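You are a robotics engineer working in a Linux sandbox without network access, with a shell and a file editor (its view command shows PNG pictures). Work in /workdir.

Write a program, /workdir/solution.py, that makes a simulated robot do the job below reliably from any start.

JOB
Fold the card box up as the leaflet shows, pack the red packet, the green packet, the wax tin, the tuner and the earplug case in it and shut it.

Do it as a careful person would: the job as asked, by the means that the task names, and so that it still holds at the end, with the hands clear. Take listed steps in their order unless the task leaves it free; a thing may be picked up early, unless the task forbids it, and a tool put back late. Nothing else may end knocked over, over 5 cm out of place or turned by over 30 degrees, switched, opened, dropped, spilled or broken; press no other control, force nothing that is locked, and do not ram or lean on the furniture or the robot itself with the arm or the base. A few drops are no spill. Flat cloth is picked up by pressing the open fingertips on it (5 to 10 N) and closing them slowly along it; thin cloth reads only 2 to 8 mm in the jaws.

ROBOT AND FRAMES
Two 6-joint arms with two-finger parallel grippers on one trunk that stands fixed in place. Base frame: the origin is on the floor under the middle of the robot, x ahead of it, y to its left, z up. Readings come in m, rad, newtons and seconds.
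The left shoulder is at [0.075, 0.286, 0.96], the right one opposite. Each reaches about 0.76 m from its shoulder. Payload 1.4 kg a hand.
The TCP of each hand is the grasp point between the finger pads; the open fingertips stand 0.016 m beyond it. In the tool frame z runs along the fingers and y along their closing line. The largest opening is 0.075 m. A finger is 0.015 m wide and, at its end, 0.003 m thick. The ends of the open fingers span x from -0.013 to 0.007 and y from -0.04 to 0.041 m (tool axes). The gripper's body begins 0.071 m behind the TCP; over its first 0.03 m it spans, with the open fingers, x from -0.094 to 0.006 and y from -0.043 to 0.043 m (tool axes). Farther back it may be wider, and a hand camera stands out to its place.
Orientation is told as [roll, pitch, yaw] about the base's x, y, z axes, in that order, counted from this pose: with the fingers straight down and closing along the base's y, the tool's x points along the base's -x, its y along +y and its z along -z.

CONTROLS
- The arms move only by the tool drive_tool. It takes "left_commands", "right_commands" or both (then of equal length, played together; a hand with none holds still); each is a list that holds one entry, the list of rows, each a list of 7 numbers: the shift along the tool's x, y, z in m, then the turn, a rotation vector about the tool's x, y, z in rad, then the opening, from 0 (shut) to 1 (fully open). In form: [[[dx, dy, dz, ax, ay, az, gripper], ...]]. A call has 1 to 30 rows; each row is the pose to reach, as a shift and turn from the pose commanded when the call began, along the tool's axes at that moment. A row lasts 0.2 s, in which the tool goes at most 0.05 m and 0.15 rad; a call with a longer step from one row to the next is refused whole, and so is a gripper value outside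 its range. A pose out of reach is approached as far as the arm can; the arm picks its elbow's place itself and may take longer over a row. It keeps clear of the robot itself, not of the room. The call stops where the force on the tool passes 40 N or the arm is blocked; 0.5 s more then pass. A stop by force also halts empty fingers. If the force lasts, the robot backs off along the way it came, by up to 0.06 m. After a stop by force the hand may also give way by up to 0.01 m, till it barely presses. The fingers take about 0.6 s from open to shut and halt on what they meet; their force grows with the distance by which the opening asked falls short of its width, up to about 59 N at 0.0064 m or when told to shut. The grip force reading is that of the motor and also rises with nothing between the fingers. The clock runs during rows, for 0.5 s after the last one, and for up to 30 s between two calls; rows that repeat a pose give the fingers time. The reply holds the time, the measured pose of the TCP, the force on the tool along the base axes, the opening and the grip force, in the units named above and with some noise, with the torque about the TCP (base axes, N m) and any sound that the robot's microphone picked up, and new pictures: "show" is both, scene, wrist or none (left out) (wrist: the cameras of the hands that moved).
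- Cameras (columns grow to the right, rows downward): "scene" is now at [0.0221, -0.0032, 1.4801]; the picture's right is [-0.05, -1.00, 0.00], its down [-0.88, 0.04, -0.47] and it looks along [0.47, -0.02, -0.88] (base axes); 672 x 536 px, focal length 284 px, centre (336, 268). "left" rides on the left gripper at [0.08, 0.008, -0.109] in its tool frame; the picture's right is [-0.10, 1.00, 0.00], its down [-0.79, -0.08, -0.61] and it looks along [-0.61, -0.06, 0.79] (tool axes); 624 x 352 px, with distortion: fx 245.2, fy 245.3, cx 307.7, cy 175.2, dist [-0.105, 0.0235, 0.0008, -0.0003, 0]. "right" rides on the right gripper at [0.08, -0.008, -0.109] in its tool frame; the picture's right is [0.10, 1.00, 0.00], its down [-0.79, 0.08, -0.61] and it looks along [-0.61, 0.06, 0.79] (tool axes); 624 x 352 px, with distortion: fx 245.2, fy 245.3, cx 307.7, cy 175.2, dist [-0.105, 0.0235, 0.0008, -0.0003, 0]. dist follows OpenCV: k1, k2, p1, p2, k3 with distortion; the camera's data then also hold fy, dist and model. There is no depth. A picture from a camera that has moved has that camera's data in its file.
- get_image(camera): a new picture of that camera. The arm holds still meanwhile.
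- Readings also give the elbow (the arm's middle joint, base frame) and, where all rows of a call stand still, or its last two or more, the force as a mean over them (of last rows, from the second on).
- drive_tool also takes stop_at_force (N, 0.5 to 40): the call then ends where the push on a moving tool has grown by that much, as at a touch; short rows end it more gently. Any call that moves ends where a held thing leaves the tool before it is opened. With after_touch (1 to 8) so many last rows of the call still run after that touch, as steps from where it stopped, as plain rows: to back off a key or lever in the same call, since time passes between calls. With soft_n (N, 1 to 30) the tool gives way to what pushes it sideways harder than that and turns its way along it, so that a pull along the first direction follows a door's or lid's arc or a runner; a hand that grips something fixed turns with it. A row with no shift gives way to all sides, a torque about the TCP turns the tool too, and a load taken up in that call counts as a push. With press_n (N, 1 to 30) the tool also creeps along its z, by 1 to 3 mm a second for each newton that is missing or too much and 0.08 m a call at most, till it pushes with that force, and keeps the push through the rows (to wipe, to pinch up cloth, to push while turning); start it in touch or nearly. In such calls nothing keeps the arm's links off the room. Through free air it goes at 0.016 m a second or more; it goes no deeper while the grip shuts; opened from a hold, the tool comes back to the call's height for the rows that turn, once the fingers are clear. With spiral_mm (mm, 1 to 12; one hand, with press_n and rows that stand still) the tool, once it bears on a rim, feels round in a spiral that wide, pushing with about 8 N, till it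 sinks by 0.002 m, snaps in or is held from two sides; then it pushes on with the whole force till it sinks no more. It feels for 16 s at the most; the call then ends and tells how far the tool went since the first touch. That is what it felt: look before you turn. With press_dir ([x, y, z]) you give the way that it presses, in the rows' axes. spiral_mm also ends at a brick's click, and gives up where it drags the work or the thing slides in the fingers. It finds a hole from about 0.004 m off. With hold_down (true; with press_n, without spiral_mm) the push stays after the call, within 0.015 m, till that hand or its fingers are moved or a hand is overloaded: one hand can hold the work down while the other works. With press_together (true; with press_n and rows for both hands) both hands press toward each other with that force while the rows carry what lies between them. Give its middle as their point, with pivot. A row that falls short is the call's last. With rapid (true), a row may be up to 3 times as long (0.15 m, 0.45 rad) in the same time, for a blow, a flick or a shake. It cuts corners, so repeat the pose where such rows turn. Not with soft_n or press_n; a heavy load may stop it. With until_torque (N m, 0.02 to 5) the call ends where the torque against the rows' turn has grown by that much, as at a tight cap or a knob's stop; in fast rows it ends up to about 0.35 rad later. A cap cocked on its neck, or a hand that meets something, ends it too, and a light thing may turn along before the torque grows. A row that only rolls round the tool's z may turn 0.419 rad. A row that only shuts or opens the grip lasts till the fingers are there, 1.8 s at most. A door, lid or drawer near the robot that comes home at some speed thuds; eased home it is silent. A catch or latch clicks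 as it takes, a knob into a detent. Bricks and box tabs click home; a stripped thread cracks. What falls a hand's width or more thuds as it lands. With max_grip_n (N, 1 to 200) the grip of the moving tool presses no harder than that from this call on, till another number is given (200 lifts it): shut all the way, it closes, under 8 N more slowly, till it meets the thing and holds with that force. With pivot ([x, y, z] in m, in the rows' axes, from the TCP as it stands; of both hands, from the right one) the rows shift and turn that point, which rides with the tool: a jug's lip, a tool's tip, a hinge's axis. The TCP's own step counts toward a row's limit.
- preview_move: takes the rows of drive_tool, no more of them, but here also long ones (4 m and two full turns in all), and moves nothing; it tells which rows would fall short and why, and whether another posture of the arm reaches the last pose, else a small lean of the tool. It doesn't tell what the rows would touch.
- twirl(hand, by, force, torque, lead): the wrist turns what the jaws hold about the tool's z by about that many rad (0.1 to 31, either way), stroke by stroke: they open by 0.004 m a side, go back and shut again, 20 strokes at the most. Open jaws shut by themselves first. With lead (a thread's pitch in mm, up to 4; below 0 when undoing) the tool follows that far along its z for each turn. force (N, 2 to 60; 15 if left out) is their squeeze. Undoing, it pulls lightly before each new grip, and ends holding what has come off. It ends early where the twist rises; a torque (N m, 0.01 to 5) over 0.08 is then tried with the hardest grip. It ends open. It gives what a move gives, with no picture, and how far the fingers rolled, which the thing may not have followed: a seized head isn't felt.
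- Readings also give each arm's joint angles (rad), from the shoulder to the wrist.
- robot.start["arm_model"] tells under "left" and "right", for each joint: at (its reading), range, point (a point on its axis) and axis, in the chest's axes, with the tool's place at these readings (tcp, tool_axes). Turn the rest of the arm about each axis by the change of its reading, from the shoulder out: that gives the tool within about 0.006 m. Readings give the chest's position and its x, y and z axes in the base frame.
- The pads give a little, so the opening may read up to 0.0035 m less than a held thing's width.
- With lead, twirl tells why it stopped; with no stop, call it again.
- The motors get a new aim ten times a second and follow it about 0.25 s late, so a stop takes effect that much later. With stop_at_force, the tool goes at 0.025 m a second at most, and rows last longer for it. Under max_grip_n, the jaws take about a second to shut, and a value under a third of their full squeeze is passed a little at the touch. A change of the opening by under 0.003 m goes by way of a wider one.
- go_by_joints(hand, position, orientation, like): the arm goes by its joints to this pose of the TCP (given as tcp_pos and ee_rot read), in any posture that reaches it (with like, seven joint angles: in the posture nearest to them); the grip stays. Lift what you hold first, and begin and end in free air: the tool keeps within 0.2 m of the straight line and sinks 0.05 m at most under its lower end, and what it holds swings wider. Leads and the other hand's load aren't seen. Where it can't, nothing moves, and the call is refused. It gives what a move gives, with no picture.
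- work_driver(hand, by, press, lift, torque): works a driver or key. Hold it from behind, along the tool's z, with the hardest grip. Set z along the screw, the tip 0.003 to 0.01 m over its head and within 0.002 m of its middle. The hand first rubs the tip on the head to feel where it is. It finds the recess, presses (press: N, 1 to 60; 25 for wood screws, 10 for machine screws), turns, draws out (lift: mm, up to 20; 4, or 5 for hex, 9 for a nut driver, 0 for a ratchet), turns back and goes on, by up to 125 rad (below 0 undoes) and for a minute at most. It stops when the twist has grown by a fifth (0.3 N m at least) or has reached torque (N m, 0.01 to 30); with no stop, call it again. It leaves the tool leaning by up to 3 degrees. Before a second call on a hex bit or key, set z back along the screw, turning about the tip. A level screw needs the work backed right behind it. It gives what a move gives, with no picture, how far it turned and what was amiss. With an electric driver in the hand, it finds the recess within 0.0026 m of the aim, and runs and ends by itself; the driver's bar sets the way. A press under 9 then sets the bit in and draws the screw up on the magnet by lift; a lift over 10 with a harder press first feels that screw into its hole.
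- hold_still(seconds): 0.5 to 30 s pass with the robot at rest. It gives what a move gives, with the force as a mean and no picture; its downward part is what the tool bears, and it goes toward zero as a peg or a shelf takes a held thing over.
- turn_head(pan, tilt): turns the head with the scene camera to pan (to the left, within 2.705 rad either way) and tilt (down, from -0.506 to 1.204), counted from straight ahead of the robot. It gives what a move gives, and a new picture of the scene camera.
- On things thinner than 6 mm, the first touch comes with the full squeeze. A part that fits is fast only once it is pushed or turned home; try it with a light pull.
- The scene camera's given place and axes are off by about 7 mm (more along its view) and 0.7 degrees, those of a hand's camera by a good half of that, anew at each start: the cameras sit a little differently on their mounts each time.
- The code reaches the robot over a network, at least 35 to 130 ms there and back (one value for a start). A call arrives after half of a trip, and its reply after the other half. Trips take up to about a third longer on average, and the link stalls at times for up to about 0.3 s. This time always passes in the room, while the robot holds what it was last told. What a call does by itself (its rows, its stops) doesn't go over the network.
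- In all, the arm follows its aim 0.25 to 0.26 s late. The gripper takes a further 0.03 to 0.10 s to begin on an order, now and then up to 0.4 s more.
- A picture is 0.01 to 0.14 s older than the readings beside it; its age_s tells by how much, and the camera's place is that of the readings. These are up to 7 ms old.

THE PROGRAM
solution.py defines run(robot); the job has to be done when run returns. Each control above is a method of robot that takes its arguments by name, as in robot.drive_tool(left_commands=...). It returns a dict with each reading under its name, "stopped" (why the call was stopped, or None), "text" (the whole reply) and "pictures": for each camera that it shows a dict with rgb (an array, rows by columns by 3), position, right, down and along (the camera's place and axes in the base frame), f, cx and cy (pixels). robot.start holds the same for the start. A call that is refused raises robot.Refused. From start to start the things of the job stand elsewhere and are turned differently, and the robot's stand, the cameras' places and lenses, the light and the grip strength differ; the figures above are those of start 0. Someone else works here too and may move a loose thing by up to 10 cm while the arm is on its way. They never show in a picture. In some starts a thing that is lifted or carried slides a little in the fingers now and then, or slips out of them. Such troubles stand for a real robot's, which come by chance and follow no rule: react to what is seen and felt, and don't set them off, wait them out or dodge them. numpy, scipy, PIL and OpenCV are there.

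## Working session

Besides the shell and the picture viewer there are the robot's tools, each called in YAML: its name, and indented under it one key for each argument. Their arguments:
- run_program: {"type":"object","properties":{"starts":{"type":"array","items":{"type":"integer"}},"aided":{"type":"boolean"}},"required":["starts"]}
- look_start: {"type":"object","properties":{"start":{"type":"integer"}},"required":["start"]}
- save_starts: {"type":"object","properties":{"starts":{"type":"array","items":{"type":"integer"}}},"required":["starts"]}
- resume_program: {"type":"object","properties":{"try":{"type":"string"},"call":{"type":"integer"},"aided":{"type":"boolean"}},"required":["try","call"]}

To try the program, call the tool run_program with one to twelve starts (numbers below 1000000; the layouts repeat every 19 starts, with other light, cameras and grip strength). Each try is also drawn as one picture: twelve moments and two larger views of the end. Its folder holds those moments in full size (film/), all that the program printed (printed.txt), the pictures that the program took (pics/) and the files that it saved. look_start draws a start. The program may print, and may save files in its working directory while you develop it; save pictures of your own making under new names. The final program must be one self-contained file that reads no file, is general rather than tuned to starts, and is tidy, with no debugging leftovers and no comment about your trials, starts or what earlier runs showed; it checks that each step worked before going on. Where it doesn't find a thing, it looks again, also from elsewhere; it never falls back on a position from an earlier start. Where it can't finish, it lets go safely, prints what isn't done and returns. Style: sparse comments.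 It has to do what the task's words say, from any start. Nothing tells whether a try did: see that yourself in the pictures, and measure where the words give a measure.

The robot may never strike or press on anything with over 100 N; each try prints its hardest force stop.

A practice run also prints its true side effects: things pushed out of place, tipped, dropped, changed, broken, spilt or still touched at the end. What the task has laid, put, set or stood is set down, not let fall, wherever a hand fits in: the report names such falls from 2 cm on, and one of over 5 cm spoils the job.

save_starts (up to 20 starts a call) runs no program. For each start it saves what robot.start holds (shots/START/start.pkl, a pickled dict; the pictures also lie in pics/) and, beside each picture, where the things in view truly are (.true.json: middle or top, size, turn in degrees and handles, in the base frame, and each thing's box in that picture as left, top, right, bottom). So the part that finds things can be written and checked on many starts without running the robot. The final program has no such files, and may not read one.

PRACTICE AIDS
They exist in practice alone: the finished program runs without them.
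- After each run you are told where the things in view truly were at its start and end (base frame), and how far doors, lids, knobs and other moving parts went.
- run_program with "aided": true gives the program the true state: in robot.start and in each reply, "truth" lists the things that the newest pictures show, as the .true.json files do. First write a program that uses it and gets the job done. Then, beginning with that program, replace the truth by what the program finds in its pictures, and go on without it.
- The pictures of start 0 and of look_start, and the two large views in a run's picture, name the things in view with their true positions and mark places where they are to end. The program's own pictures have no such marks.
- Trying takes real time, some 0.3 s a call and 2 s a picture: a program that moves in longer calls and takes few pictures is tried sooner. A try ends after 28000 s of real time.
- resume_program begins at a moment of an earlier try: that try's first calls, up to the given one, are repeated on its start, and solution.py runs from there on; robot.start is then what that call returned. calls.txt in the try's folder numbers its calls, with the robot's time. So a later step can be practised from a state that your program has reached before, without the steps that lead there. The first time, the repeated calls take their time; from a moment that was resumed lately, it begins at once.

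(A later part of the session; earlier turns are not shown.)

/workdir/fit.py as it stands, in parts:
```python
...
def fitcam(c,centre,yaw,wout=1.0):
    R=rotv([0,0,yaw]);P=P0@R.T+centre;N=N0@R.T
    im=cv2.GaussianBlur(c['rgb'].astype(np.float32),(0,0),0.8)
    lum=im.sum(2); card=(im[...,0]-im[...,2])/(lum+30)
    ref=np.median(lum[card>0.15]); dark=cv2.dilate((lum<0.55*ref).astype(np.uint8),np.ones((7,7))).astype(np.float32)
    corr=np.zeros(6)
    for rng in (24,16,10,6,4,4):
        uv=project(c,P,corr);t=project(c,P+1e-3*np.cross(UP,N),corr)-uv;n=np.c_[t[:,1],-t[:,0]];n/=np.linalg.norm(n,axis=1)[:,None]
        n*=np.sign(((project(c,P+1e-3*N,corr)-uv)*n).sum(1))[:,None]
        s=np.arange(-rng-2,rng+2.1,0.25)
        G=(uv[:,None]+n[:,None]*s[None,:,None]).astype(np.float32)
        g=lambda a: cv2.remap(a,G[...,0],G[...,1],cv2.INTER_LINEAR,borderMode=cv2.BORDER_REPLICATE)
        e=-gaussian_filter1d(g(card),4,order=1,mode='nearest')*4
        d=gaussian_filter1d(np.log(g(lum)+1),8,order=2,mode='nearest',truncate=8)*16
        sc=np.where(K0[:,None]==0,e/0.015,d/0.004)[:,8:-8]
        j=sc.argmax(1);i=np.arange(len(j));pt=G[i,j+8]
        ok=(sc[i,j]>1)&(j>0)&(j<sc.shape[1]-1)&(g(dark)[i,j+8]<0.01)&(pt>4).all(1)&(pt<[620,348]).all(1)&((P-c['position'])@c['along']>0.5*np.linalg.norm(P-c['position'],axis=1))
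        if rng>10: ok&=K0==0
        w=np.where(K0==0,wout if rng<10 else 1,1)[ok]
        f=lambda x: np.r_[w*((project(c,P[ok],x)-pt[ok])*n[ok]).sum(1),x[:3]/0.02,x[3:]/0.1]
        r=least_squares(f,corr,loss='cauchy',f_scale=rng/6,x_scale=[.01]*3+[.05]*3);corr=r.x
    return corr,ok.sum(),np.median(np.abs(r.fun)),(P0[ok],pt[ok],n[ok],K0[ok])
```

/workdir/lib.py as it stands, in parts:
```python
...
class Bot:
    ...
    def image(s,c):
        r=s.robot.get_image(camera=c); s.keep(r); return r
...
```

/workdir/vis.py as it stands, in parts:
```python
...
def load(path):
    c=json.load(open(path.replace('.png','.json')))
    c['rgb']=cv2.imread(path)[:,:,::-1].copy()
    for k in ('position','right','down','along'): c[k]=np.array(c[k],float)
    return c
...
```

View /workdir/view/m.png

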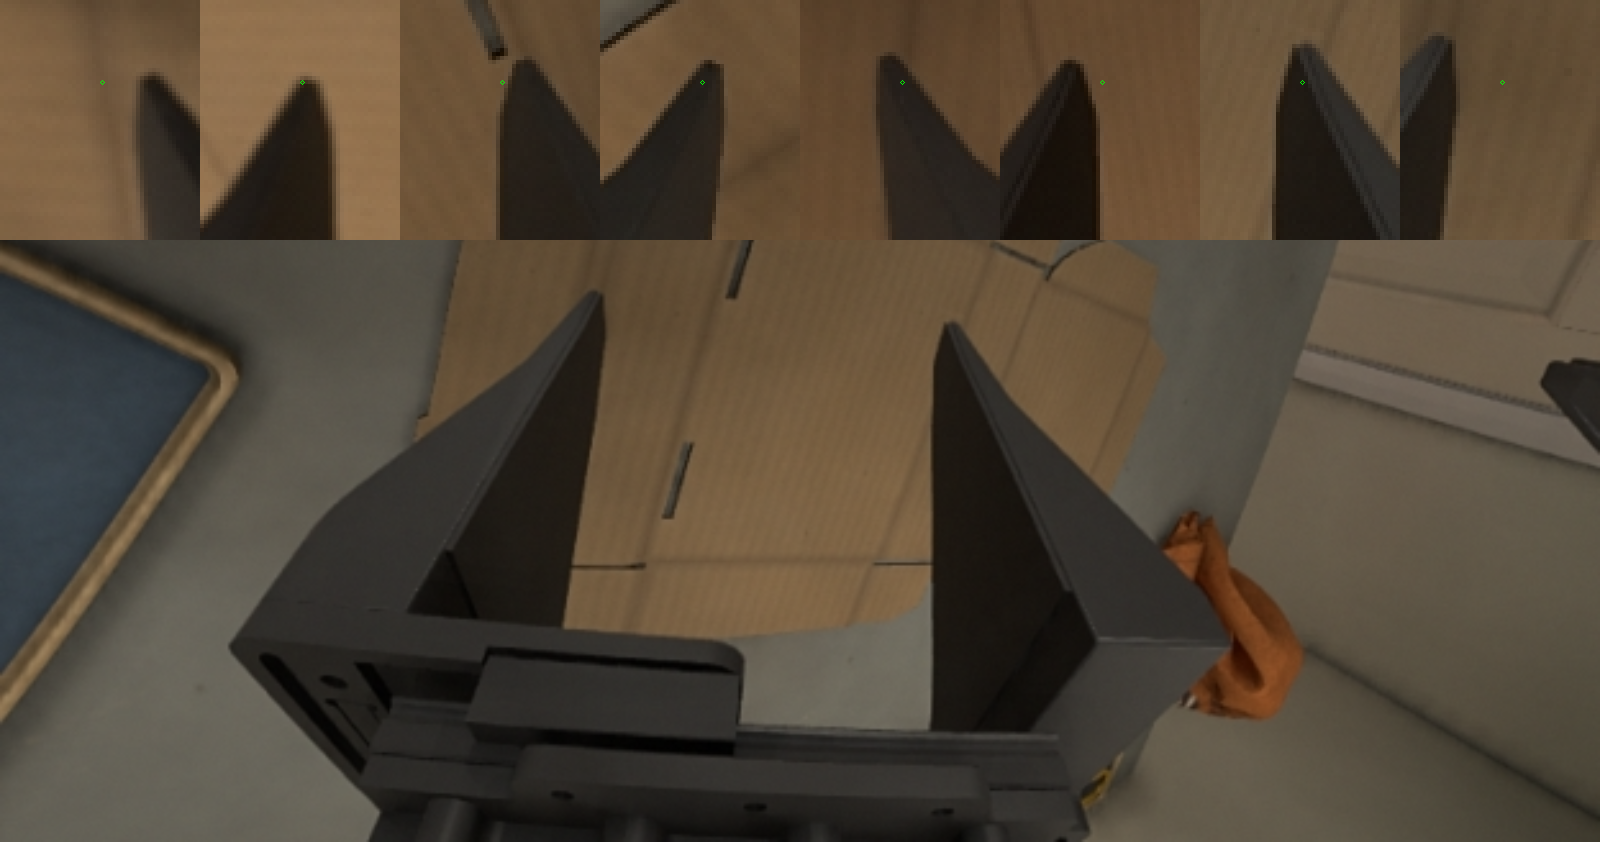

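```bash
cd /workdir && mkdir -p src && cat > src/p1_arm.py <<'E'
"""Fold a card mailer box from its flat blank, pack five things in it and shut it."""
import cv2
import numpy as np
from scipy.ndimage import gaussian_filter1d
from scipy.optimize import least_squares
from scipy.spatial.transform import Rotation

TABLE = 0.72
FINGERTIP = 0.016
OPENING = 0.075
UP = np.array([0.0, 0.0, 1.0])
DOWN = np.diag([-1.0, 1.0, -1.0])
LIMITS = np.array([[-2.583, 3.019], [-1.535, 2.059], [0.035, 3.054],
                   [-1.535, 1.535], [0.035, 3.106], [-2.059, 2.059]])


class Trouble(Exception):
    """A step did not work."""


def vec(*v):
    return np.array(v, float)


def unit(v):
    return v / np.linalg.norm(v, axis=-1, keepdims=True)


def rotv(v):
    return cv2.Rodrigues(np.asarray(v, float))[0]


def rotvec(R):
    return Rotation.from_matrix(R).as_rotvec()


def rx(deg):
    return rotv([np.radians(deg), 0, 0])


def ry(deg):
    return rotv([0, np.radians(deg), 0])


def rz(deg):
    return rotv([0, 0, np.radians(deg)])


def wrap(deg, period=360):
    return (deg + period / 2) % period - period / 2


def cross(a, b):
    return vec(a[1] * b[2] - a[2] * b[1], a[2] * b[0] - a[0] * b[2], a[0] * b[1] - a[1] * b[0])


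class Arm:
    """Kinematics of one arm, and the difference between where it reads and where it is."""

    # joint offsets, base shift, base tilt, sag of the joints, camera shift, camera turn
    PRIOR = np.r_[[0] * 11, 0.01, 0.015, 0.05, 0.1, 0.1, [0] * 6]
    SPREAD = np.r_[[0.04] * 6, [0.02] * 3, [0.005] * 2, 0.008, 0.01, 0.03, 0.04, 0.1, [0.005] * 3, [0.007] * 3]

    def __init__(self, name):
        self.name = name
        self.side = 1.0 if name == 'left' else -1.0
        self.base = vec(0.06, 0.3 * self.side, 0.96)
        self.error = self.PRIOR.copy()

    def bearing(self, p):
        return np.degrees(np.arctan2(p[1] - self.base[1], p[0] - self.base[0]))

    def joints(self, p, R):
        """Joint angles for a read pose, and their margin to the limits."""
        wrist = p - R @ [0.044, 0, 0.1663] - self.base
        az = np.arctan2(wrist[1], wrist[0])
        out, z = vec(np.cos(az), np.sin(az), 0), R[:, 2]
        lean = np.arcsin(max(-1, min(1, z[1] * out[0] - z[0] * out[1])))
        pitch = np.arctan2(z @ out, z[2]) % (2 * np.pi)
        u, v = wrist @ out - 0.02 - 0.074 * np.sin(pitch), wrist[2] - 0.074 * np.cos(pitch)
        c = (u * u + v * v - 0.264 ** 2 - 0.2523 ** 2) / (2 * 0.264 * 0.2523)
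        bend = np.arccos(max(-1, min(1, c)))
        lift = np.arctan2(u, v) - np.arctan2(0.2523 * np.sin(bend), 0.264 + 0.2523 * np.cos(bend))
        x = np.cos(pitch) * out - np.sin(pitch) * UP
        roll = np.arctan2(cross(x, R[:, 0]) @ z, x @ R[:, 0])
        q = vec(-self.side * az, lift, bend + 0.2402, pitch - lift - bend - 0.2402,
                np.pi / 2 + self.side * lean, -self.side * roll)
        return q, min((q - LIMITS[:, 0]).min(), (LIMITS[:, 1] - q).min(), (0.99 - c) * 2)

    def chain(self, q):
        """Tool pose and the places of shoulder, elbow and both wrist joints."""
        out = vec(np.cos(q[0]), -self.side * np.sin(q[0]), 0)

        def way(a):
            return np.sin(a) * out + np.cos(a) * UP
        shoulder = self.base + 0.02 * out
        elbow = shoulder + 0.264 * way(q[1])
        fore = elbow + 0.2523 * way(q[1] + q[2] - 0.2402)
        pitch, lean = q[1] + q[2] + q[3], self.side * (q[4] - np.pi / 2)
        wrist = fore + 0.074 * way(pitch)
        z = np.cos(lean) * way(pitch) + np.sin(lean) * cross(UP, out)
        x = rotv(-self.side * q[5] * z) @ way(pitch + np.pi / 2)
        R = np.array([x, cross(z, x), z]).T
        return wrist + R @ [0.044, 0, 0.1663], R, (shoulder, elbow, fore, wrist)

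    def levers(self, q):
        """Lever of the hand's weight about each joint but the first."""
        _, R, (shoulder, elbow, fore, wrist) = self.chain(q)
        across = cross(UP, unit(shoulder - self.base))
        weight = wrist + R @ [0.015, 0, 0.06]
        axes = (across, across, across, self.side * cross(unit(wrist - fore), across), -self.side * R[:, 2])
        return np.array([-cross(a, weight - at)[2] for a, at in zip(axes, (shoulder, elbow, fore, wrist, wrist))])

    def placed(self, q, levers, error):
        p, R, _ = self.chain(q + error[:6] + np.r_[0, error[11:16] * levers])
        tilt = rotv([error[9], error[10], 0])
        return self.base + tilt @ (p - self.base) + error[6:9], tilt @ R

    def real(self, p, R):
        q = self.joints(p, R)[0]
        return self.placed(q, self.levers(q), self.error)

    def read(self, p, R):
        tilt = rotv([self.error[9], self.error[10], 0]).T
        q = self.joints(self.base + tilt @ (p - self.error[6:9] - self.base), tilt @ R)[0] - self.error[:6]
        return self.chain(q - np.r_[0, self.error[11:16] * self.levers(q)])[:2]

    def margin(self, p, R):
        return min(self.joints(p - self.error[6:9], R)[1] + 0.02, self.joints(*self.read(p, R))[1])

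    def spheres(self, p, R, gap):
        """Rows of x, y, z and radius that cover the hand (but for its fingertips) and the forearm."""
        y = gap / 2
        hand = [(x, s * w, z, r) for s in (1, -1) for x, w, z, r in (
            (-0.005, y + 0.006, -0.035, 0.008), (-0.02, y + 0.006, -0.035, 0.008),
            (-0.003, y + 0.01, -0.06, 0.015), (-0.05, y + 0.01, -0.065, 0.015),
            (-0.01, 0.027, -0.086, 0.018), (-0.044, 0.027, -0.086, 0.018), (-0.078, 0.027, -0.086, 0.018))]
        hand += [(-0.044, 0, z, 0.03) for z in (-0.11, -0.14, -0.175)]
        hand = np.array(hand + [(0.088, 0.008 * self.side, -0.12, 0.024), (0.04, 0, -0.135, 0.01)])
        hand[:, :3] = hand[:, :3] @ R.T + p
        shoulder, elbow, fore, wrist = self.chain(self.joints(p, R)[0])[2]
        motor = wrist + 0.06 * cross(unit(wrist - fore), cross(UP, unit(shoulder - self.base)))
        links = [[*(fore + (elbow - fore) * t), 0.038] for t in np.arange(0, 1, 0.15)]
        return np.vstack([hand, [*motor, 0.033], links])

    def room(self, p, R, gap=OPENING):
        """Clearance of the arm from the table and from the robot's stand."""
        x, _, z, r = self.spheres(p, R, gap).T
        stand = np.hypot(np.maximum(x - 0.168, 0), np.maximum(z - 0.865, 0)) - r
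        return min(stand.min(), (z - r - TABLE).min())
E
cat > src/p2_motion.py <<'E'


class Hands:
    """Moves the hands to real poses; a pose is (TCP, tool axes, opening in m)."""

    def __init__(self, robot):
        self.robot = robot
        self.reply = robot.start
        self.arms = {h: Arm(h) for h in ('left', 'right')}
        self.sent = {h: self.reading(h) for h in self.arms}
        self.opening = {h: min(OPENING, self.gap(h)) for h in self.arms}

    def reading(self, h):
        return vec(*self.reply[h + '_tcp_pos']), Rotation.from_euler('xyz', self.reply[h + '_ee_rot']).as_matrix() @ DOWN

    def pose(self, h):
        return self.arms[h].real(*self.reading(h))

    def aim(self, h):
        return (*self.arms[h].real(*self.sent[h]), self.opening[h])

    def gap(self, h):
        return self.reply[h + '_finger_gap']

    def squeeze(self, h):
        return self.reply[h + '_gripper_force']

    def rows(self, paths, speed, turn):
        rows = {h: [] for h in paths}
        last = {h: self.aim(h) for h in paths}
        for i in range(max(map(len, paths.values()))):
            goal = {h: path[min(i, len(path) - 1)] for h, path in paths.items()}
            spin = {h: rotvec(last[h][1].T @ goal[h][1]) for h in paths}
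            time = max(max(np.linalg.norm(goal[h][0] - last[h][0]) / speed, np.linalg.norm(spin[h]) / turn) for h in paths)
            count = max(1, int(np.ceil(time / 0.2)))
            for h in paths:
                (p, R, gap), (q, _, to) = last[h], goal[h]
                rows[h] += [(p + (q - p) * t, R @ rotv(spin[h] * t), gap + (to - gap) * t)
                            for t in np.arange(1, count + 1) / count]
            last = goal
        return rows

    def move(self, paths, speed=0.2, turn=0.65, wait=0, **options):
        """Drive the hands through their lists of poses; tells why they stopped early, if they did."""
        rows = self.rows(paths, speed, turn)
        for h in rows:
            if min(self.arms[h].margin(p, R) for p, R, _ in rows[h]) < -0.01:
                raise Trouble(f'the {h} hand cannot reach')
            rows[h] = [(*self.arms[h].read(p, R), gap) for p, R, gap in rows[h] + rows[h][-1:] * wait]
        for i in range(0, len(rows[h]), 30):
            stopped = self.drive({h: part[i:i + 30] for h, part in rows.items()}, options)
            if stopped:
                return stopped
        return None

    def drive(self, rows, options):
        commands = {}
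        for h, part in rows.items():
            p0, R0 = self.sent[h]
            commands[h + '_commands'] = [[np.r_[R0.T @ (p - p0), rotvec(R0.T @ R), np.clip(gap / OPENING, 0, 1)].tolist()
                                          for p, R, gap in part]]
        try:
            self.reply = self.robot.drive_tool(**commands, **options)
        except self.robot.Refused as refusal:
            raise Trouble(f'a move was refused: {refusal}')
        for h, part in rows.items():
            self.sent[h], self.opening[h] = part[-1][:2], part[-1][2]
        short = 'out of reach' in self.reply['text']
        if self.reply['stopped'] or short:
            self.sent.update({h: self.reading(h) for h in (rows if short else self.arms)})
        if short:
            raise Trouble('a move fell short')
        return self.reply['stopped']

    def go(self, h, *poses, **options):
        return self.move({h: poses}, **options)

    def settle(self, h, pose, within=0.001):
        """Go to a pose and take out what the joints' friction leaves; returns the pose commanded."""
        p, R, gap = pose
        self.go(h, pose, speed=0.1)
        for _ in range(4):
            at, axes = self.pose(h)
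            if np.linalg.norm(pose[0] - at) < within:
                break
            p, R = p + 0.7 * (pose[0] - at), rotv(0.7 * rotvec(pose[1] @ axes.T)) @ R
            self.go(h, (p, R, gap))
        return p, R, gap

    def rest(self, h):
        return vec(0.3, 0.47 * self.arms[h].side, 0.93), rz(20 * self.arms[h].side) @ DOWN, OPENING

    def park(self, *names):
        paths = {}
        for h in names:
            p, R, gap = self.aim(h)
            paths[h] = [(vec(p[0], p[1], max(p[2], 0.86)), R, gap), self.rest(h)]
            if self.arms[h].margin(*paths[h][0][:2]) < 0.02:
                del paths[h][0]
        self.move(paths)

    def picture(self, name):
        self.reply = {**self.reply, **self.robot.get_image(camera=name)}
        return View(self.reply['pictures'][name])
E
cat > src/p3_box.py <<'E'


def mirrored(half):
    return half + [(-x, y) for x, y in half[::-1]]


def panel_table():
    """Each panel of the blank: parent, a point on its crease, the way it lies from there, outline (mm)."""
    table = {
        'floor': (None, (0, 0), (0, 1), mirrored([(91.5, -71.5), (91.5, 71.5)])),
        'front': ('floor', (0, -71.5), (0, -1), mirrored([(89.5, -116.5), (89.5, -71.5)])),
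        'top': ('front', (0, -116.5), (0, -1), mirrored([(89, -123.5), (89, -116.5)])),
        'inner': ('top', (0, -123.5), (0, -1), mirrored(
            [(33, -166), (36, -169), (65, -169), (68, -166), (86.5, -166), (89, -123.5)])),
        'back': ('floor', (0, 71.5), (0, 1), mirrored([(89.5, 71.5), (89.5, 116.5)])),
        'lid': ('back', (0, 116.5), (0, 1), mirrored([(86.5, 116.5), (86.5, 249.5)])),
        'flap': ('lid', (0, 249.5), (0, 1), mirrored([(83, 249.5), (69, 287)]))}
    for s, side in ((1, 'right'), (-1, 'left')):
        for name, parent, (x, y), (u, v), outline in (
                ('side', 'floor', (91.5, 0), (1, 0), [(91.5, -68.5), (136.5, -68.5), (136.5, 68.5), (91.5, 68.5)]),
                ('front ear', side + ' side', (115, -68.5), (0, -1),
                 [(94.5, -126.5), (125.5, -126.5), (135, -107), (135, -68.5), (94.5, -68.5)]),
                ('back ear', side + ' side', (115, 68.5), (0, 1),
                 [(94.5, 68.5), (135, 68.5), (135, 101), (123.5, 120.7), (94.5, 120.7)]),
                ('wing', 'lid', (86.5, 190), (1, 0),
                 [(86.5, 121), (100, 129), (110, 140), (118, 152), (124.5, 167), (124.5, 229), (86.5, 242.7)])):
            table[f'{side} {name}'] = (parent, (s * x, y), (s * u, v), [(s * a, b) for a, b in outline[::s]])
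    return {name: (parent, vec(*at, 0) / 1000, vec(*way, 0), np.array(outline) / 1000)
            for name, (parent, at, way, outline) in table.items()}


PANELS = panel_table()
CARD = 0.003


def edge_points(name, step=0.005):
    """Points on a panel's free edges and on its crease: place, outward way, whether on the crease."""
    parent, at, way, outline = PANELS[name]
    rows = []
    for a, b in zip(outline, np.roll(outline, -1, 0)):
        length, along = np.linalg.norm(b - a), unit(b - a)
        out = vec(along[1], -along[0], 0)
        if any(p == name and w @ out > 0.999 for p, _, w, _ in PANELS.values()):
            continue
        crease = parent is not None and way @ out < -0.999
        rows += [[*(a + along * s), 0, *out, crease] for s in np.arange(0.003, length - 0.002, step)]
    return np.array(rows).reshape(-1, 7)


EDGES = {name: edge_points(name) for name in PANELS}


class Box:
    """Where the floor lies (x, y in m; yaw in degrees) and how far each crease is folded (degrees)."""

    def __init__(self, x, y, yaw, **folds):
        self.state = {'x': x, 'y': y, 'yaw': yaw, **dict.fromkeys(PANELS, 0.0), **folds}

    def __getitem__(self, key):
        return self.state[key]

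    def changed(self, changes):
        return Box(**{**self.state, **changes})

    def frame(self, name='floor'):
        """Shift and turn that take a panel from the flat blank to where it is."""
        parent, at, way, _ = PANELS[name]
        if parent is None:
            return vec(self['x'], self['y'], TABLE + CARD / 2), rz(self['yaw'])
        p, R = self.frame(parent)
        fold = rotv(cross(way, UP) * np.radians(self[name]))
        return p + R @ (at - fold @ at), R @ fold

    def at(self, x, y, z):
        """A point given in mm from the floor's middle, z from the table."""
        return vec(self['x'], self['y'], TABLE) + rz(self['yaw']) @ vec(x, y, z) / 1000

    def edges(self, eye):
        """Edge points that can be seen from a place: point, outward way, way along, crease flag, panel."""
        frames = {name: self.frame(name) for name in PANELS}
        parts = []
        for i, (name, (p, R)) in enumerate(frames.items()):
            e = EDGES[name]
            face = R[:, 2] * np.sign((eye - p) @ R[:, 2]) * CARD / 2
            out = e[:, 3:6] @ R.T
            parts.append(np.c_[e[:, :3] @ R.T + p + face, out, np.cross(R[:, 2], out), e[:, 6], np.full(len(e), i)])
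        e = np.vstack(parts)
        e = e[self.depth(eye, e[:, :3]) > 1 - 0.004 / np.linalg.norm(e[:, :3] - eye, axis=1)]
        return e[:, :3], e[:, 3:6], e[:, 6:9], e[:, 9] > 0, e[:, 10].astype(int)

    def depth(self, eye, points):
        """How far along the rays from the eye to these points the card is met first."""
        nearest = np.full(len(points), np.inf)
        for name, (_, _, _, outline) in PANELS.items():
            p, R = self.frame(name)
            start, rays = (eye - p) @ R, (points - eye) @ R
            t = -start[2] / (rays[:, 2] + 1e-12)
            a = outline[None] - (start[:2] + t[:, None] * rays[:, :2])[:, None]
            b = np.roll(a, -1, 1)
            crossed = ((a[..., 1] > 0) != (b[..., 1] > 0)) & (
                (a[..., 0] * b[..., 1] - a[..., 1] * b[..., 0] > 0) == (b[..., 1] > 0))
            hit = (crossed.sum(1) % 2 == 1) & (t > 0)
            nearest[hit] = np.minimum(nearest[hit], t[hit])
        return nearest
E
cat > src/p4_vision.py <<'E'


class View:
    """A picture with its camera."""

    def __init__(self, picture):
        self.eye = vec(*picture['position'])
        self.axes = Rotation.from_matrix(np.c_[picture['right'], picture['down'], picture['along']]).as_matrix()
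        self.focal = vec(picture['f'], picture.get('fy', picture['f']))
        self.centre = vec(picture['cx'], picture['cy'])
        self.lens = picture.get('dist', np.zeros(5))
        self.rgb = cv2.GaussianBlur(picture['rgb'].astype(np.float32), (0, 0), 0.6)
        self.light = self.rgb.sum(2)
        self.brown = (self.rgb[..., 0] - self.rgb[..., 2]) / (self.light + 30)
        self.hidden = np.zeros_like(self.light)

    def project(self, points, nudge=np.zeros(6)):
        local = (points - self.eye - nudge[:3]) @ (rotv(nudge[3:]) @ self.axes)
        depth = np.maximum(local[..., 2], 0.01)
        x, y = local[..., 0] / depth, local[..., 1] / depth
        k1, k2, p1, p2 = self.lens[:4]
        r2 = x * x + y * y
        gain = 1 + k1 * r2 + k2 * r2 * r2
        return self.centre + self.focal * np.stack([x * gain + 2 * p1 * x * y + p2 * (r2 + 2 * x * x),
                                                    y * gain + p1 * (r2 + 2 * y * y) + 2 * p2 * x * y], -1)

    def shift(self, nudge):
        self.eye, self.axes = self.eye + nudge[:3], rotv(nudge[3:]) @ self.axes

    def sees(self, pixels):
        inside = (pixels > 3).all(-1) & (pixels < vec(*self.light.shape[::-1]) - 4).all(-1)
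        return inside & (sample(self.hidden, pixels) < 0.01)

    def plan(self, image, low, high, step, z):
        """The picture laid on a level plane; rows run along x and columns along y."""
        x, y = np.meshgrid(np.arange(low[0], high[0], step), np.arange(low[1], high[1], step), indexing='ij')
        return sample(image, self.project(np.stack([x, y, np.full_like(x, z)], -1)))


def sample(image, pixels):
    grid = np.clip(pixels, -9, 9999).astype(np.float32).reshape(len(pixels), -1, 2)
    found = cv2.remap(image, grid[..., 0], grid[..., 1], cv2.INTER_LINEAR, borderMode=cv2.BORDER_REPLICATE)
    return found.reshape(pixels.shape[:-1] + image.shape[2:])


def find_blank(view):
    """Match the outline of the flat blank on the whole table; returns the box and a score up to 1."""
    step, low, half = 0.005, vec(-0.1, -0.5), 64
    brown = view.plan(view.brown, low, (1.0, 0.8), step, TABLE)
    table, card = np.percentile(brown[80:150, 70:190], (20, 88))
    mask = np.clip((brown - table) / (card - table), 0, 1).astype(np.float32)
    best = (0, None)
    for yaw in range(-180, 180, 3):
        shape = np.zeros((2 * half + 1, 2 * half + 1), np.float32)
        for _, _, _, outline in PANELS.values():
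            corners = (outline @ rz(yaw)[:2, :2].T / step + half)[:, ::-1]
            cv2.fillPoly(shape, [np.int32(np.round(corners * 16))], 1, shift=4)
        ring = cv2.dilate(shape, np.ones((7, 7))) - shape
        _, score, _, (j, i) = cv2.minMaxLoc(cv2.matchTemplate(mask, shape / shape.sum() - ring / ring.sum(), cv2.TM_CCORR))
        if score > best[0]:
            best = score, Box(*(low + (vec(i, j) + half) * step), yaw)
    return best[::-1]


def match_edges(view, box, reach):
    """Seek the box's outline and creases in the picture, within reach pixels of where they should be."""
    points, out, along, crease, _ = box.edges(view.eye)
    pixels = view.project(points)
    normal = unit((view.project(points + 0.001 * along) - pixels)[:, ::-1] * [1, -1] + 1e-9)
    normal *= np.sign(((view.project(points + 0.001 * out) - pixels) * normal).sum(1))[:, None]
    lines = pixels[:, None] + normal[:, None] * np.arange(-reach - 2, reach + 2.1, 0.25)[None, :, None]
    fall = -gaussian_filter1d(sample(view.brown, lines), 4, order=1, mode='nearest') / 0.004
    dip = gaussian_filter1d(np.log(sample(view.light, lines) + 1), 8, order=2, mode='nearest', truncate=8) / 0.00025
    score = np.where(crease[:, None], dip, fall)[:, 8:-8]
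    best, each = score.argmax(1), np.arange(len(score))
    found = lines[each, best + 8]
    open_edge = np.isinf(box.depth(view.eye, points + 0.008 * out))
    good = (score[each, best] > 1) & (best > 0) & (best < score.shape[1] - 1) & view.sees(found) & view.sees(pixels)
    good &= np.where(crease, reach <= 10, open_edge | (reach <= 4))
    return points[good], found[good], normal[good]


def align_camera(view, box, shift, turn, reaches):
    """Correct the camera by the flat blank; returns the covariance of its pose, or None."""
    for reach in reaches:
        points, found, normal = match_edges(view, box, reach)
        if len(points) < 60:
            return None
        fit = least_squares(lambda n: np.r_[((view.project(points, n) - found) * normal).sum(1), n[:3] / shift, n[3:] / turn],
                            np.zeros(6), loss='cauchy', f_scale=reach / 6, x_scale=0.02)
        view.shift(fit.x)
    if np.median(np.abs(fit.fun)) > 0.5 or len(points) < 150:
        return None
    return np.linalg.inv(fit.jac.T @ fit.jac)


def swing_camera(view, box):
    """Turn a badly known camera roughly onto the blank."""
    points, out, _, crease, _ = box.edges(view.eye)
    keep = ~crease & np.isinf(box.depth(view.eye, points + 0.008 * out))
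    inner, outer = (points - 0.01 * out)[keep], (points + 0.01 * out)[keep]

    def contrast(nudge):
        a, b = view.project(inner, nudge), view.project(outer, nudge)
        return ((sample(view.brown, a) - sample(view.brown, b)) * (view.sees(a) & view.sees(b))).sum()
    turns = np.radians(np.arange(-12, 12.1, 1.5))
    view.shift(max((np.r_[0, 0, 0, view.axes @ [a, b, 0]] for a in turns for b in turns), key=contrast))


def gripper_mask(views):
    """The pixels that stay dark in all of a hand's pictures."""
    light = np.median([v.light / np.median(v.light[:150]) for v in views], 0)
    finger = np.percentile(light[170:, 200:420], 25)
    mask = cv2.resize(light, None, fx=4, fy=4) < (finger + np.median(light[60:110, 220:400])) / 2
    _, parts = cv2.connectedComponents(mask.astype(np.uint8))
    return parts == np.bincount(parts[-200:, 900:1600][mask[-200:, 900:1600]], minlength=1).argmax()


def fingertip_pixel(mask, near):
    u, v = np.int32(near * 4)
    rows, columns = np.nonzero(mask[v - 120:v + 120, u - 140:u + 140])
    if not len(rows):
        return near
    top = rows <= rows.min() + 6
    return (vec(u - 140 + columns[top].mean(), v - 120 + rows.min()) - 1.5) / 4


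def survey_poses(arm, box, count):
    """Varied poses from which the hand's camera sees much of the blank."""
    rng, found = np.random.default_rng(0), []
    for _ in range(1500):
        target = box.at(rng.uniform(-70, 70), rng.uniform(-110, 130), 0)
        R = rz(arm.bearing(target)) @ ry(rng.uniform(-40, 25)) @ rx(rng.uniform(-45, 45)) @ rz(rng.uniform(-100, 100)) @ DOWN
        look, camera = R @ [-0.61, 0, 0.79], R @ [0.08, 0, -0.109]
        p = target + look * (rng.uniform(0.08, 0.13) + camera[2]) / min(look[2], -0.1) - camera
        if look[2] < -0.55 and arm.joints(p, R)[1] > 0.25 and arm.room(p, R) > 0.045:
            found.append((p, R, OPENING))
            if len(found) == 80:
                break
    if len(found) < count:
        raise Trouble(f'the {arm.name} hand cannot look at the blank')
    joints = np.array([arm.joints(p, R)[0] for p, R, _ in found]) * [1.5, 1.5, 1, 1, 1, 0.6]
    chosen = [0]
    while len(chosen) < count:
        chosen.append(np.linalg.norm(joints[:, None] - joints[chosen], axis=2).min(1).argmax())
    return [found[i] for i in sorted(chosen, key=lambda i: joints[i, 5])]


def calibrate(hands, h, box, count):
    """Find an arm's errors from its camera's pictures of the flat blank."""
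    arm, shots = hands.arms[h], []
    for pose in survey_poses(arm, box, count):
        try:
            hands.go(h, pose, wait=2)
        except Trouble:
            continue
        shots.append((hands.picture(h), *hands.reading(h)))
    mask = gripper_mask([view for view, _, _ in shots])
    arm.hidden = cv2.dilate(mask[2::4, 2::4].astype(np.float32), np.ones((9, 9)))
    view, p, R = shots[0]
    place, axes = R.T @ (view.eye - p), R.T @ view.axes
    tips = np.array([[0.0, s * 0.0387, FINGERTIP] for s in (1, -1)])
    tip_pixels = np.array([fingertip_pixel(mask, near) for near in view.project(tips @ R.T + p)])
    sightings = []
    for view, p, R in shots:
        view.hidden = arm.hidden
        swing_camera(view, box)
        spread = align_camera(view, box, 0.02, 0.1, (24, 16, 10, 6, 4, 4))
        if spread is not None:
            q = arm.joints(p, R)[0]
            weight = np.linalg.inv(np.linalg.cholesky(spread + np.diag([0.0005] * 3 + [0.0015] * 3) ** 2))
            sightings.append((q, arm.levers(q), view.eye, view.axes, weight))
    if len(sightings) < 4:
        raise Trouble(f'the {h} camera does not see the blank')
    view.eye, view.axes = place, axes

    def misfit(error):
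        parts = [(error - arm.PRIOR) / arm.SPREAD, (view.project(tips, error[16:]) - tip_pixels).ravel() / TIPSIG]
        for q, levers, eye, seen, weight in sightings:
            p, R = arm.placed(q, levers, error)
            parts.append(weight @ np.r_[p + R @ (place + error[16:19]) - eye, rotvec(R @ rotv(error[19:]) @ axes @ seen.T)])
        return np.concatenate(parts)
    fit = least_squares(misfit, least_squares(misfit, arm.PRIOR, x_scale=0.01).x, x_scale=0.01, loss='soft_l1', ftol=1e-4)
    note('cal', h, len(sightings), fit.fun[26:].std(), 'tips', fit.fun[22:26] * TIPSIG, 'off', np.degrees(fit.x[:6]), 'base', fit.x[6:9] * 1e3, 'tilt', np.degrees(fit.x[9:11]), 'sag', fit.x[11:16] * 100, 'cam', fit.x[16:19] * 1e3)
    if fit.fun[26:].std() > 2.5:
        raise Trouble(f'the pictures of the {h} camera disagree')
    arm.error = fit.x
TIPSIG = 20
E
cat > dev.py <<'E'
"""dev harness: loads src/*.py into one namespace, with logging"""
import glob, pickle, os, time
import numpy as np
np.set_printoptions(suppress=True,precision=1,linewidth=250)
_log=None
def note(*a):
    global _log
    a=[round(float(x),2) if isinstance(x,(float,np.floating)) else x for x in a]
    if os.getcwd()=='/workdir': print(*a); return
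    if _log is None: _log=open('log.txt','w')
    print(*a,file=_log,flush=True)
for f in sorted(glob.glob('/workdir/src/p*.py')): exec(compile(open(f).read(),f,'exec'))
SHORT={'right front ear':'rfe','left front ear':'lfe','right back ear':'rbe','left back ear':'lbe','wall top':'top','inner wall':'inn','front wall':'fw','back wall':'bw','right side':'rs','left side':'ls','lid':'lid','lid flap':'flap','left lid wing':'lw','right lid wing':'rw'}
MINE={'wall top':'top','inner wall':'inner','front wall':'front','back wall':'back','lid flap':'flap','left lid wing':'left wing','right lid wing':'right wing'}
class Spy:
    """wraps the robot: counts calls, keeps replies and the truth"""
    def __init__(s,robot):
        s.robot=robot; s.start=robot.start; s.Refused=robot.Refused; s.n=0; s.hist=[]; s.true={}; s.shown={}; s.things={}; s.take(robot.start)
    def take(s,r):
        for t in r.get('truth',[]):
            s.things[t['name']]=t
            if t['name']=='card box': s.true.update(x=t['centre'][0],y=t['centre'][1],yaw=t['yaw']); s.zt=(t['centre'][2]*1e3-721.5,t['tilt'])
            elif 'now' in t: n=t['name'][9:]; s.true[MINE.get(n,n)]=t['now']
    def news(s):
        o=[]
        d=dict(s.true)
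        if 'x' in d: d.update(x=d['x']*1e3,y=d['y']*1e3,z=s.zt[0],tilt=s.zt[1])
        for k,v in d.items():
            if abs(v-s.shown.get(k,0))>1.1: s.shown[k]=v; o.append(f"{SHORT.get(k,k)}={v:.0f}")
        return ' '.join(o)
    def box(s): return Box(**s.true)
    def __getattr__(s,k):
        def f(**kw):
            r=getattr(s.robot,k)(**kw); s.n+=1; s.take(r); s.hist.append((s.n,dict(s.true),r)); return r
        return f
VERBOSE=[False]
_drive=Hands.drive
def drive(s,rows,options):
    try: return _drive(s,rows,options)
    finally:
        r=s.reply
        extra=[l[:150] for l in r['text'].split('\n') if not l.startswith(('left_','right_','t:','chest','head','left joints','right joints'))]
        if VERBOSE[0] or extra:
            b=s.robot.box() if 'x' in s.robot.true else Box(0,0,0); Y=rz(b['yaw']); o=[]
            f=lambda v,k: ','.join(f'{x:.{k}f}' for x in v)
            for h in rows:
                p,R=s.pose(h); o.append(f"{h[0]}({f((p+R[:,2]*FINGERTIP-b.at(0,0,0))@Y*1e3,1)}) e({f((p-s.aim(h)[0])@Y*1e3,0)}) F({f(r[h+'_wrist_force']@Y,0)}) g{s.gap(h)*1e3:.1f}/{s.squeeze(h):.0f}")
            note(s.robot.n,*o,s.robot.news(),*extra)
Hands.drive=drive
def keep(hands,name,**more):
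    d={k:v for k,v in hands.__dict__.items() if k not in('robot','reply')}
    pickle.dump((d,more,hands.robot.true),open(name+'.pkl','wb')); note('KEEP',name,hands.robot.n)
def restore(hands,run,name):
    d,more,true=pickle.load(open(glob.glob(f'/workdir/runs/{run}_*')[0]+f'/{name}.pkl','rb')); hands.__dict__.update(d); hands.robot.true={**true,**hands.robot.true}
    return more
E
cat > solution.py <<'E'
import sys, pickle, traceback
sys.path.insert(0,'/workdir')
import dev, exp
def run(robot):
    spy=dev.Spy(robot)
    try: exp.main(spy)
    except Exception as e: dev.note('ERR',traceback.format_exc()[-500:])
    finally: pickle.dump(spy.hist,open('hist.pkl','wb'))
E
cat > exp.py <<'E'
from dev import *
def main(robot):
    H=Hands(robot)
    H.park('left','right')
    H.reply=robot.turn_head(pan=0.1,tilt=1.1)
    v=View(H.reply['pictures']['scene'])
    t=time.time();box,sc=find_blank(v);e0=v.eye.copy()
    ok=align_camera(v,box,0.007,0.012,(6,4,3,2))
    note('blank',vec(box['x'],box['y'])*1e3,box['yaw'],sc,ok is not None,(v.eye-e0)*1e3,robot.news(),time.time()-t)
    for h in ('left','right'):
        t=time.time();calibrate(H,h,box,10);H.park(h);note(time.time()-t)
    keep(H,'cal',box=box)
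E
cat > L.sh <<'E'
for d in $(ls -d /workdir/runs/* | tail -${1:-1}); do echo "== $(basename $d)"; sed -E 's/  +/ /g; s/\[ /[/g' $d/log.txt; done
E
```

```text
(no output)
```

run_program:
  starts: [6,16,2]
  aided: true

```text
start 6: the program ran to its end; ended at 76 s after 44 calls; force stops 0; side effects: none; picture: runs/021_start6/film.png
truly, at the start (base frame, m): card box middle [0.347, 0.179, 0.721], turned -74.0 degrees; red packet middle [0.553, -0.138, 0.734], turned -120.0 degrees; card box inside top [0.349, 0.179, 0.723], turned -74.0 degrees; green packet middle [0.509, -0.216, 0.734], turned -120.0 degrees; wax tin middle [0.494, -0.102, 0.734], turned -120.0 degrees; tuner middle [0.449, -0.18, 0.734], turned -120.0 degrees; earplug case middle [0.412, -0.108, 0.734], turned -120.0 degrees; card box right side middle [0.379, 0.069, 0.721], turned to 0.0 degrees (shut 90.0, open 0.0); card box back wall middle [0.438, 0.205, 0.721], turned to -0.0 degrees (shut 90.0, open 0.0); card box right back ear middle [0.469, 0.095, 0.721], turned to 0.0 degrees (shut 90.0, open 0.0); card box front wall middle [0.257, 0.152, 0.721], turned to -0.0 degrees (shut 90.0, open 0.0); card box right front ear middle [0.286, 0.042, 0.721], turned to -0.0 degrees (shut 90.0, open 0.0); card box wall top middle [0.232, 0.145, 0.721], turned to -0.0 degrees (shut 90.0, open 0.0); card box left side middle [0.316, 0.288, 0.721], turned to 0.0 degrees (shut 90.0, open 0.0); card box inner wall middle [0.207, 0.138, 0.721], turned to 0.0 degrees (shut 90.0, open 0.0); card box lid middle [0.523, 0.229, 0.721], turned to 0.0 degrees (shut 90.0, open 0.0)
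truly, at the end (base frame, m): card box middle [0.347, 0.179, 0.721], turned -74.0 degrees; red packet middle [0.553, -0.138, 0.734], turned -120.0 degrees; card box inside top [0.349, 0.179, 0.723], turned -74.0 degrees; green packet middle [0.509, -0.216, 0.734], turned -120.0 degrees; wax tin middle [0.494, -0.102, 0.734], turned -120.0 degrees; tuner middle [0.449, -0.18, 0.734], turned -120.0 degrees; earplug case middle [0.412, -0.108, 0.734], turned -120.0 degrees; card box left side middle [0.316, 0.288, 0.721], turned to 0.0 degrees (shut 90.0, open 0.0); card box left back ear middle [0.406, 0.314, 0.721], turned to 0.0 degrees (shut 90.0, open 0.0); card box left front ear middle [0.223, 0.261, 0.721], turned to -0.0 degrees (shut 90.0, open 0.0); card box left lid wing middle [0.497, 0.33, 0.721], turned to 0.0 degrees (shut 90.0, open 0.0); card box back wall middle [0.438, 0.205, 0.721], turned to -0.0 degrees (shut 90.0, open 0.0); card box front wall middle [0.257, 0.152, 0.721], turned to -0.0 degrees (shut 90.0, open 0.0); card box wall top middle [0.232, 0.145, 0.721], turned to -0.0 degrees (shut 90.0, open 0.0); card box lid middle [0.523, 0.229, 0.721], turned to 0.0 degrees (shut 90.0, open 0.0); card box inner wall middle [0.207, 0.138, 0.721], turned to 0.0 degrees (shut 90.0, open 0.0)
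truly, parts that move: card box right side turns from 90 (shut) to 0 (open) degrees: 0 at the start, 0 to 0 on the way, 0 at the end; card box back wall turns from 90 (shut) to 0 (open) degrees: -0 at the start, -0 to -0 on the way, -0 at the end; card box right back ear turns from 90 (shut) to 0 (open) degrees: 0 at the start, 0 to 0 on the way, 0 at the end; card box front wall turns from 90 (shut) to 0 (open) degrees: -0 at the start, -0 to -0 on the way, -0 at the end; card box right front ear turns from 90 (shut) to 0 (open) degrees: -0 at the start, -0 to -0 on the way, -0 at the end; card box wall top turns from 90 (shut) to 0 (open) degrees: -0 at the start, -0 to -0 on the way, -0 at the end; card box left side turns from 90 (shut) to 0 (open) degrees: 0 at the start, 0 to 0 on the way, 0 at the end; card box inner wall turns from 90 (shut) to 0 (open) degrees: 0 at the start, 0 to 0 on the way, 0 at the end

start 16: the program ran to its end; ended at 71 s after 44 calls; force stops 0; side effects: none; picture: runs/021_start16/film.png
truly, at the start (base frame, m): card box middle [0.463, 0.27, 0.721], turned 9.0 degrees; red packet middle [0.438, -0.123, 0.734], turned 15.0 degrees; card box inside top [0.463, 0.272, 0.723], turned 9.0 degrees; green packet middle [0.524, -0.101, 0.734], turned 15.0 degrees; wax tin middle [0.453, -0.192, 0.734], turned 15.0 degrees; tuner middle [0.54, -0.169, 0.734], turned 15.0 degrees; earplug case middle [0.514, -0.246, 0.734], turned 15.0 degrees; card box left front ear middle [0.365, 0.157, 0.721], turned to -0.0 degrees (shut 90.0, open 0.0); card box left side middle [0.35, 0.252, 0.721], turned to 0.0 degrees (shut 90.0, open 0.0); card box wall top middle [0.481, 0.151, 0.721], turned to -0.0 degrees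 (shut 90.0, open 0.0); card box inner wall middle [0.485, 0.126, 0.721], turned to 0.0 degrees (shut 90.0, open 0.0); card box front wall middle [0.477, 0.177, 0.721], turned to -0.0 degrees (shut 90.0, open 0.0); card box left back ear middle [0.336, 0.345, 0.721], turned to 0.0 degrees (shut 90.0, open 0.0); card box back wall middle [0.448, 0.363, 0.721], turned to -0.0 degrees (shut 90.0, open 0.0); card box right front ear middle [0.59, 0.192, 0.721], turned to -0.0 degrees (shut 90.0, open 0.0); card box right side middle [0.576, 0.287, 0.721], turned to 0.0 degrees (shut 90.0, open 0.0)
truly, at the end (base frame, m): card box middle [0.463, 0.27, 0.721], turned 9.0 degrees; red packet middle [0.438, -0.123, 0.734], turned 15.0 degrees; card box inside top [0.463, 0.272, 0.723], turned 9.0 degrees; green packet middle [0.524, -0.101, 0.734], turned 15.0 degrees; wax tin middle [0.453, -0.192, 0.734], turned 15.0 degrees; tuner middle [0.54, -0.169, 0.734], turned 15.0 degrees; earplug case middle [0.514, -0.246, 0.734], turned 15.0 degrees; card box left lid wing middle [0.332, 0.438, 0.721], turned to 0.0 degrees (shut 90.0, open 0.0); card box left back ear middle [0.336, 0.345, 0.721], turned to 0.0 degrees (shut 90.0, open 0.0); card box lid middle [0.435, 0.451, 0.721], turned to 0.0 degrees (shut 90.0, open 0.0); card box lid flap middle [0.422, 0.535, 0.721], turned to 0.0 degrees (shut 90.0, open 0.0); card box back wall middle [0.448, 0.363, 0.721], turned to -0.0 degrees (shut 90.0, open 0.0); card box left side middle [0.35, 0.252, 0.721], turned to 0.0 degrees (shut 90.0, open 0.0); card box right lid wing middle [0.537, 0.47, 0.721], turned to 0.0 degrees (shut 90.0, open 0.0); card box right back ear middle [0.561, 0.38, 0.721], turned to 0.0 degrees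 (shut 90.0, open 0.0); card box left front ear middle [0.365, 0.157, 0.721], turned to -0.0 degrees (shut 90.0, open 0.0)
truly, parts that move: card box left front ear turns from 90 (shut) to 0 (open) degrees: -0 at the start, -0 to -0 on the way, -0 at the end; card box left side turns from 90 (shut) to 0 (open) degrees: 0 at the start, 0 to 0 on the way, 0 at the end; card box wall top turns from 90 (shut) to 0 (open) degrees: -0 at the start, -0 to -0 on the way, -0 at the end; card box inner wall turns from 90 (shut) to 0 (open) degrees: 0 at the start, 0 to 0 on the way, 0 at the end; card box front wall turns from 90 (shut) to 0 (open) degrees: -0 at the start, -0 to -0 on the way, -0 at the end; card box left back ear turns from 90 (shut) to 0 (open) degrees: 0 at the start, 0 to 0 on the way, 0 at the end; card box back wall turns from 90 (shut) to 0 (open) degrees: -0 at the start, -0 to -0 on the way, -0 at the end; card box right front ear turns from 90 (shut) to 0 (open) degrees: -0 at the start, -0 to -0 on the way, -0 at the end

start 2: the program ran to its end; ended at 32 s after 22 calls; force stops 0; side effects: none; picture: runs/021_start2/film.png
truly, at the start (base frame, m): card box middle [0.442, 0.12, 0.721], turned -112.0 degrees; red packet middle [0.474, -0.256, 0.734], turned 98.0 degrees; card box inside top [0.444, 0.119, 0.723], turned -112.0 degrees; green packet middle [0.461, -0.168, 0.734], turned 98.0 degrees; wax tin middle [0.544, -0.248, 0.734], turned 98.0 degrees; tuner middle [0.53, -0.159, 0.734], turned 98.0 degrees; earplug case middle [0.604, -0.193, 0.734], turned 98.0 degrees; card box right front ear middle [0.311, 0.049, 0.721], turned to -0.0 degrees (shut 90.0, open 0.0); card box front wall middle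 [0.355, 0.154, 0.721], turned to -0.0 degrees (shut 90.0, open 0.0); card box wall top middle [0.331, 0.164, 0.721], turned to -0.0 degrees (shut 90.0, open 0.0); card box inner wall middle [0.307, 0.173, 0.721], turned to 0.0 degrees (shut 90.0, open 0.0); card box right side middle [0.401, 0.014, 0.721], turned to 0.0 degrees (shut 90.0, open 0.0); card box right back ear middle [0.488, -0.02, 0.721], turned to 0.0 degrees (shut 90.0, open 0.0); card box left front ear middle [0.394, 0.261, 0.721], turned to -0.0 degrees (shut 90.0, open 0.0); card box back wall middle [0.53, 0.085, 0.721], turned to -0.0 degrees (shut 90.0, open 0.0); card box left side middle [0.484, 0.226, 0.721], turned to 0.0 degrees (shut 90.0, open 0.0)
truly, at the end (base frame, m): card box middle [0.442, 0.12, 0.721], turned -112.0 degrees; red packet middle [0.474, -0.256, 0.734], turned 98.0 degrees; card box inside top [0.444, 0.119, 0.723], turned -112.0 degrees; green packet middle [0.461, -0.168, 0.734], turned 98.0 degrees; wax tin middle [0.544, -0.248, 0.734], turned 98.0 degrees; tuner middle [0.53, -0.159, 0.734], turned 98.0 degrees; earplug case middle [0.604, -0.193, 0.734], turned 98.0 degrees; card box front wall middle [0.355, 0.154, 0.721], turned to -0.0 degrees (shut 90.0, open 0.0); card box wall top middle [0.331, 0.164, 0.721], turned to -0.0 degrees (shut 90.0, open 0.0); card box inner wall middle [0.307, 0.173, 0.721], turned to 0.0 degrees (shut 90.0, open 0.0); card box right front ear middle [0.311, 0.049, 0.721], turned to -0.0 degrees (shut 90.0, open 0.0); card box right side middle [0.401, 0.014, 0.721], turned to 0.0 degrees (shut 90.0, open 0.0); card box left side middle [0.484, 0.226, 0.721], turned to 0.0 degrees (shut 90.0, open 0.0); card box back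 wall middle [0.53, 0.085, 0.721], turned to -0.0 degrees (shut 90.0, open 0.0); card box right back ear middle [0.488, -0.02, 0.721], turned to 0.0 degrees (shut 90.0, open 0.0); card box left back ear middle [0.571, 0.192, 0.721], turned to 0.0 degrees (shut 90.0, open 0.0)
truly, parts that move: card box right front ear turns from 90 (shut) to 0 (open) degrees: -0 at the start, -0 to -0 on the way, -0 at the end; card box front wall turns from 90 (shut) to 0 (open) degrees: -0 at the start, -0 to -0 on the way, -0 at the end; card box wall top turns from 90 (shut) to 0 (open) degrees: -0 at the start, -0 to -0 on the way, -0 at the end; card box inner wall turns from 90 (shut) to 0 (open) degrees: 0 at the start, 0 to 0 on the way, 0 at the end; card box right side turns from 90 (shut) to 0 (open) degrees: 0 at the start, 0 to 0 on the way, 0 at the end; card box right back ear turns from 90 (shut) to 0 (open) degrees: 0 at the start, 0 to 0 on the way, 0 at the end; card box left front ear turns from 90 (shut) to 0 (open) degrees: -0 at the start, -0 to -0 on the way, -0 at the end; card box back wall turns from 90 (shut) to 0 (open) degrees: -0 at the start, -0 to -0 on the way, -0 at the end
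```

```bash
cd /workdir && sh L.sh 3
```

```text
== 021_start16
blank [475. 275.] 9 0.84 True [20.1 -0.4 5.2] x=463 y=270 yaw=9 0.36
cal left 9 1.04 tips [-0.7 9.3 2.6 9.1] off [0. 0.2 0.3 -5. 1.2 7.3] base [-8.2 7.4 4. ] tilt [-0.1 -1.1] sag [1.6 1.5 4.9 10.6 12.9] cam [-6.2 1.6 8.9]
29.83
cal right 10 1.15 tips [-2.1 8.1 0.8 8.6] off [0. 0.5 -0.1 -3.6 0. 0.5] base [-1.2 2.8 5.9] tilt [0. -0.6] sag [0.9 1.3 4.1 11.8 7. ] cam [0.4 3.6 -2.9]
31.01
KEEP cal 44
== 021_start2
blank [440. 120.] -111 0.84 True [-0.7 -8.4 16.8] x=442 y=120 yaw=-112 0.33
cal left 10 12.21 tips [-0.7 10.9 2.5 9.9] off [-0.6 -0.8 0.4 -8.4 -0.6 3.7] base [-37.4 1.8 5. ] tilt [0.1 -0.5] sag [1.8 3.2 7.5 12.7 17.6] cam [0. 1.8 6. ]
ERR Traceback (most recent call last):
 File "solution.py", line 6, in run
 try: exp.main(spy)
 ~~~~~~~~^^^^^
 File "/workdir/exp.py", line 11, in main
 t=time.time();calibrate(H,h,box,10);H.park(h);note(time.time()-t)
 ~~~~~~~~~^^^^^^^^^^^^
 File "/workdir/src/p4_vision.py", line 186, in calibrate
 raise Trouble(f'the pictures of the {h} camera disagree')
dev.Trouble: the pictures of the left camera disagree

== 021_start6
blank [345. 195.] -75 0.85 True [-2.8 16.9 2.8] x=347 y=179 yaw=-74 0.38
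cal left 10 0.72 tips [-2.2 7.8 2.5 7.7] off [1.1 -0. 1. 3.1 0.7 1. ] base [21.1 19.3 0.4] tilt [0. -0.5] sag [1.1 1.4 6.8 11.3 15.5] cam [-1.6 -2.2 0.5]
34.11
cal right 10 1.11 tips [-2.1 7.2 1.4 7.5] off [-1.8 -0.6 0.5 5.2 -1.4 -0. ] base [13. 20. -2.2] tilt [0.2 -0.2] sag [1. 1.4 7.3 8.6 -2.9] cam [-2.1 2. -3.1]
31.56
KEEP cal 44
```

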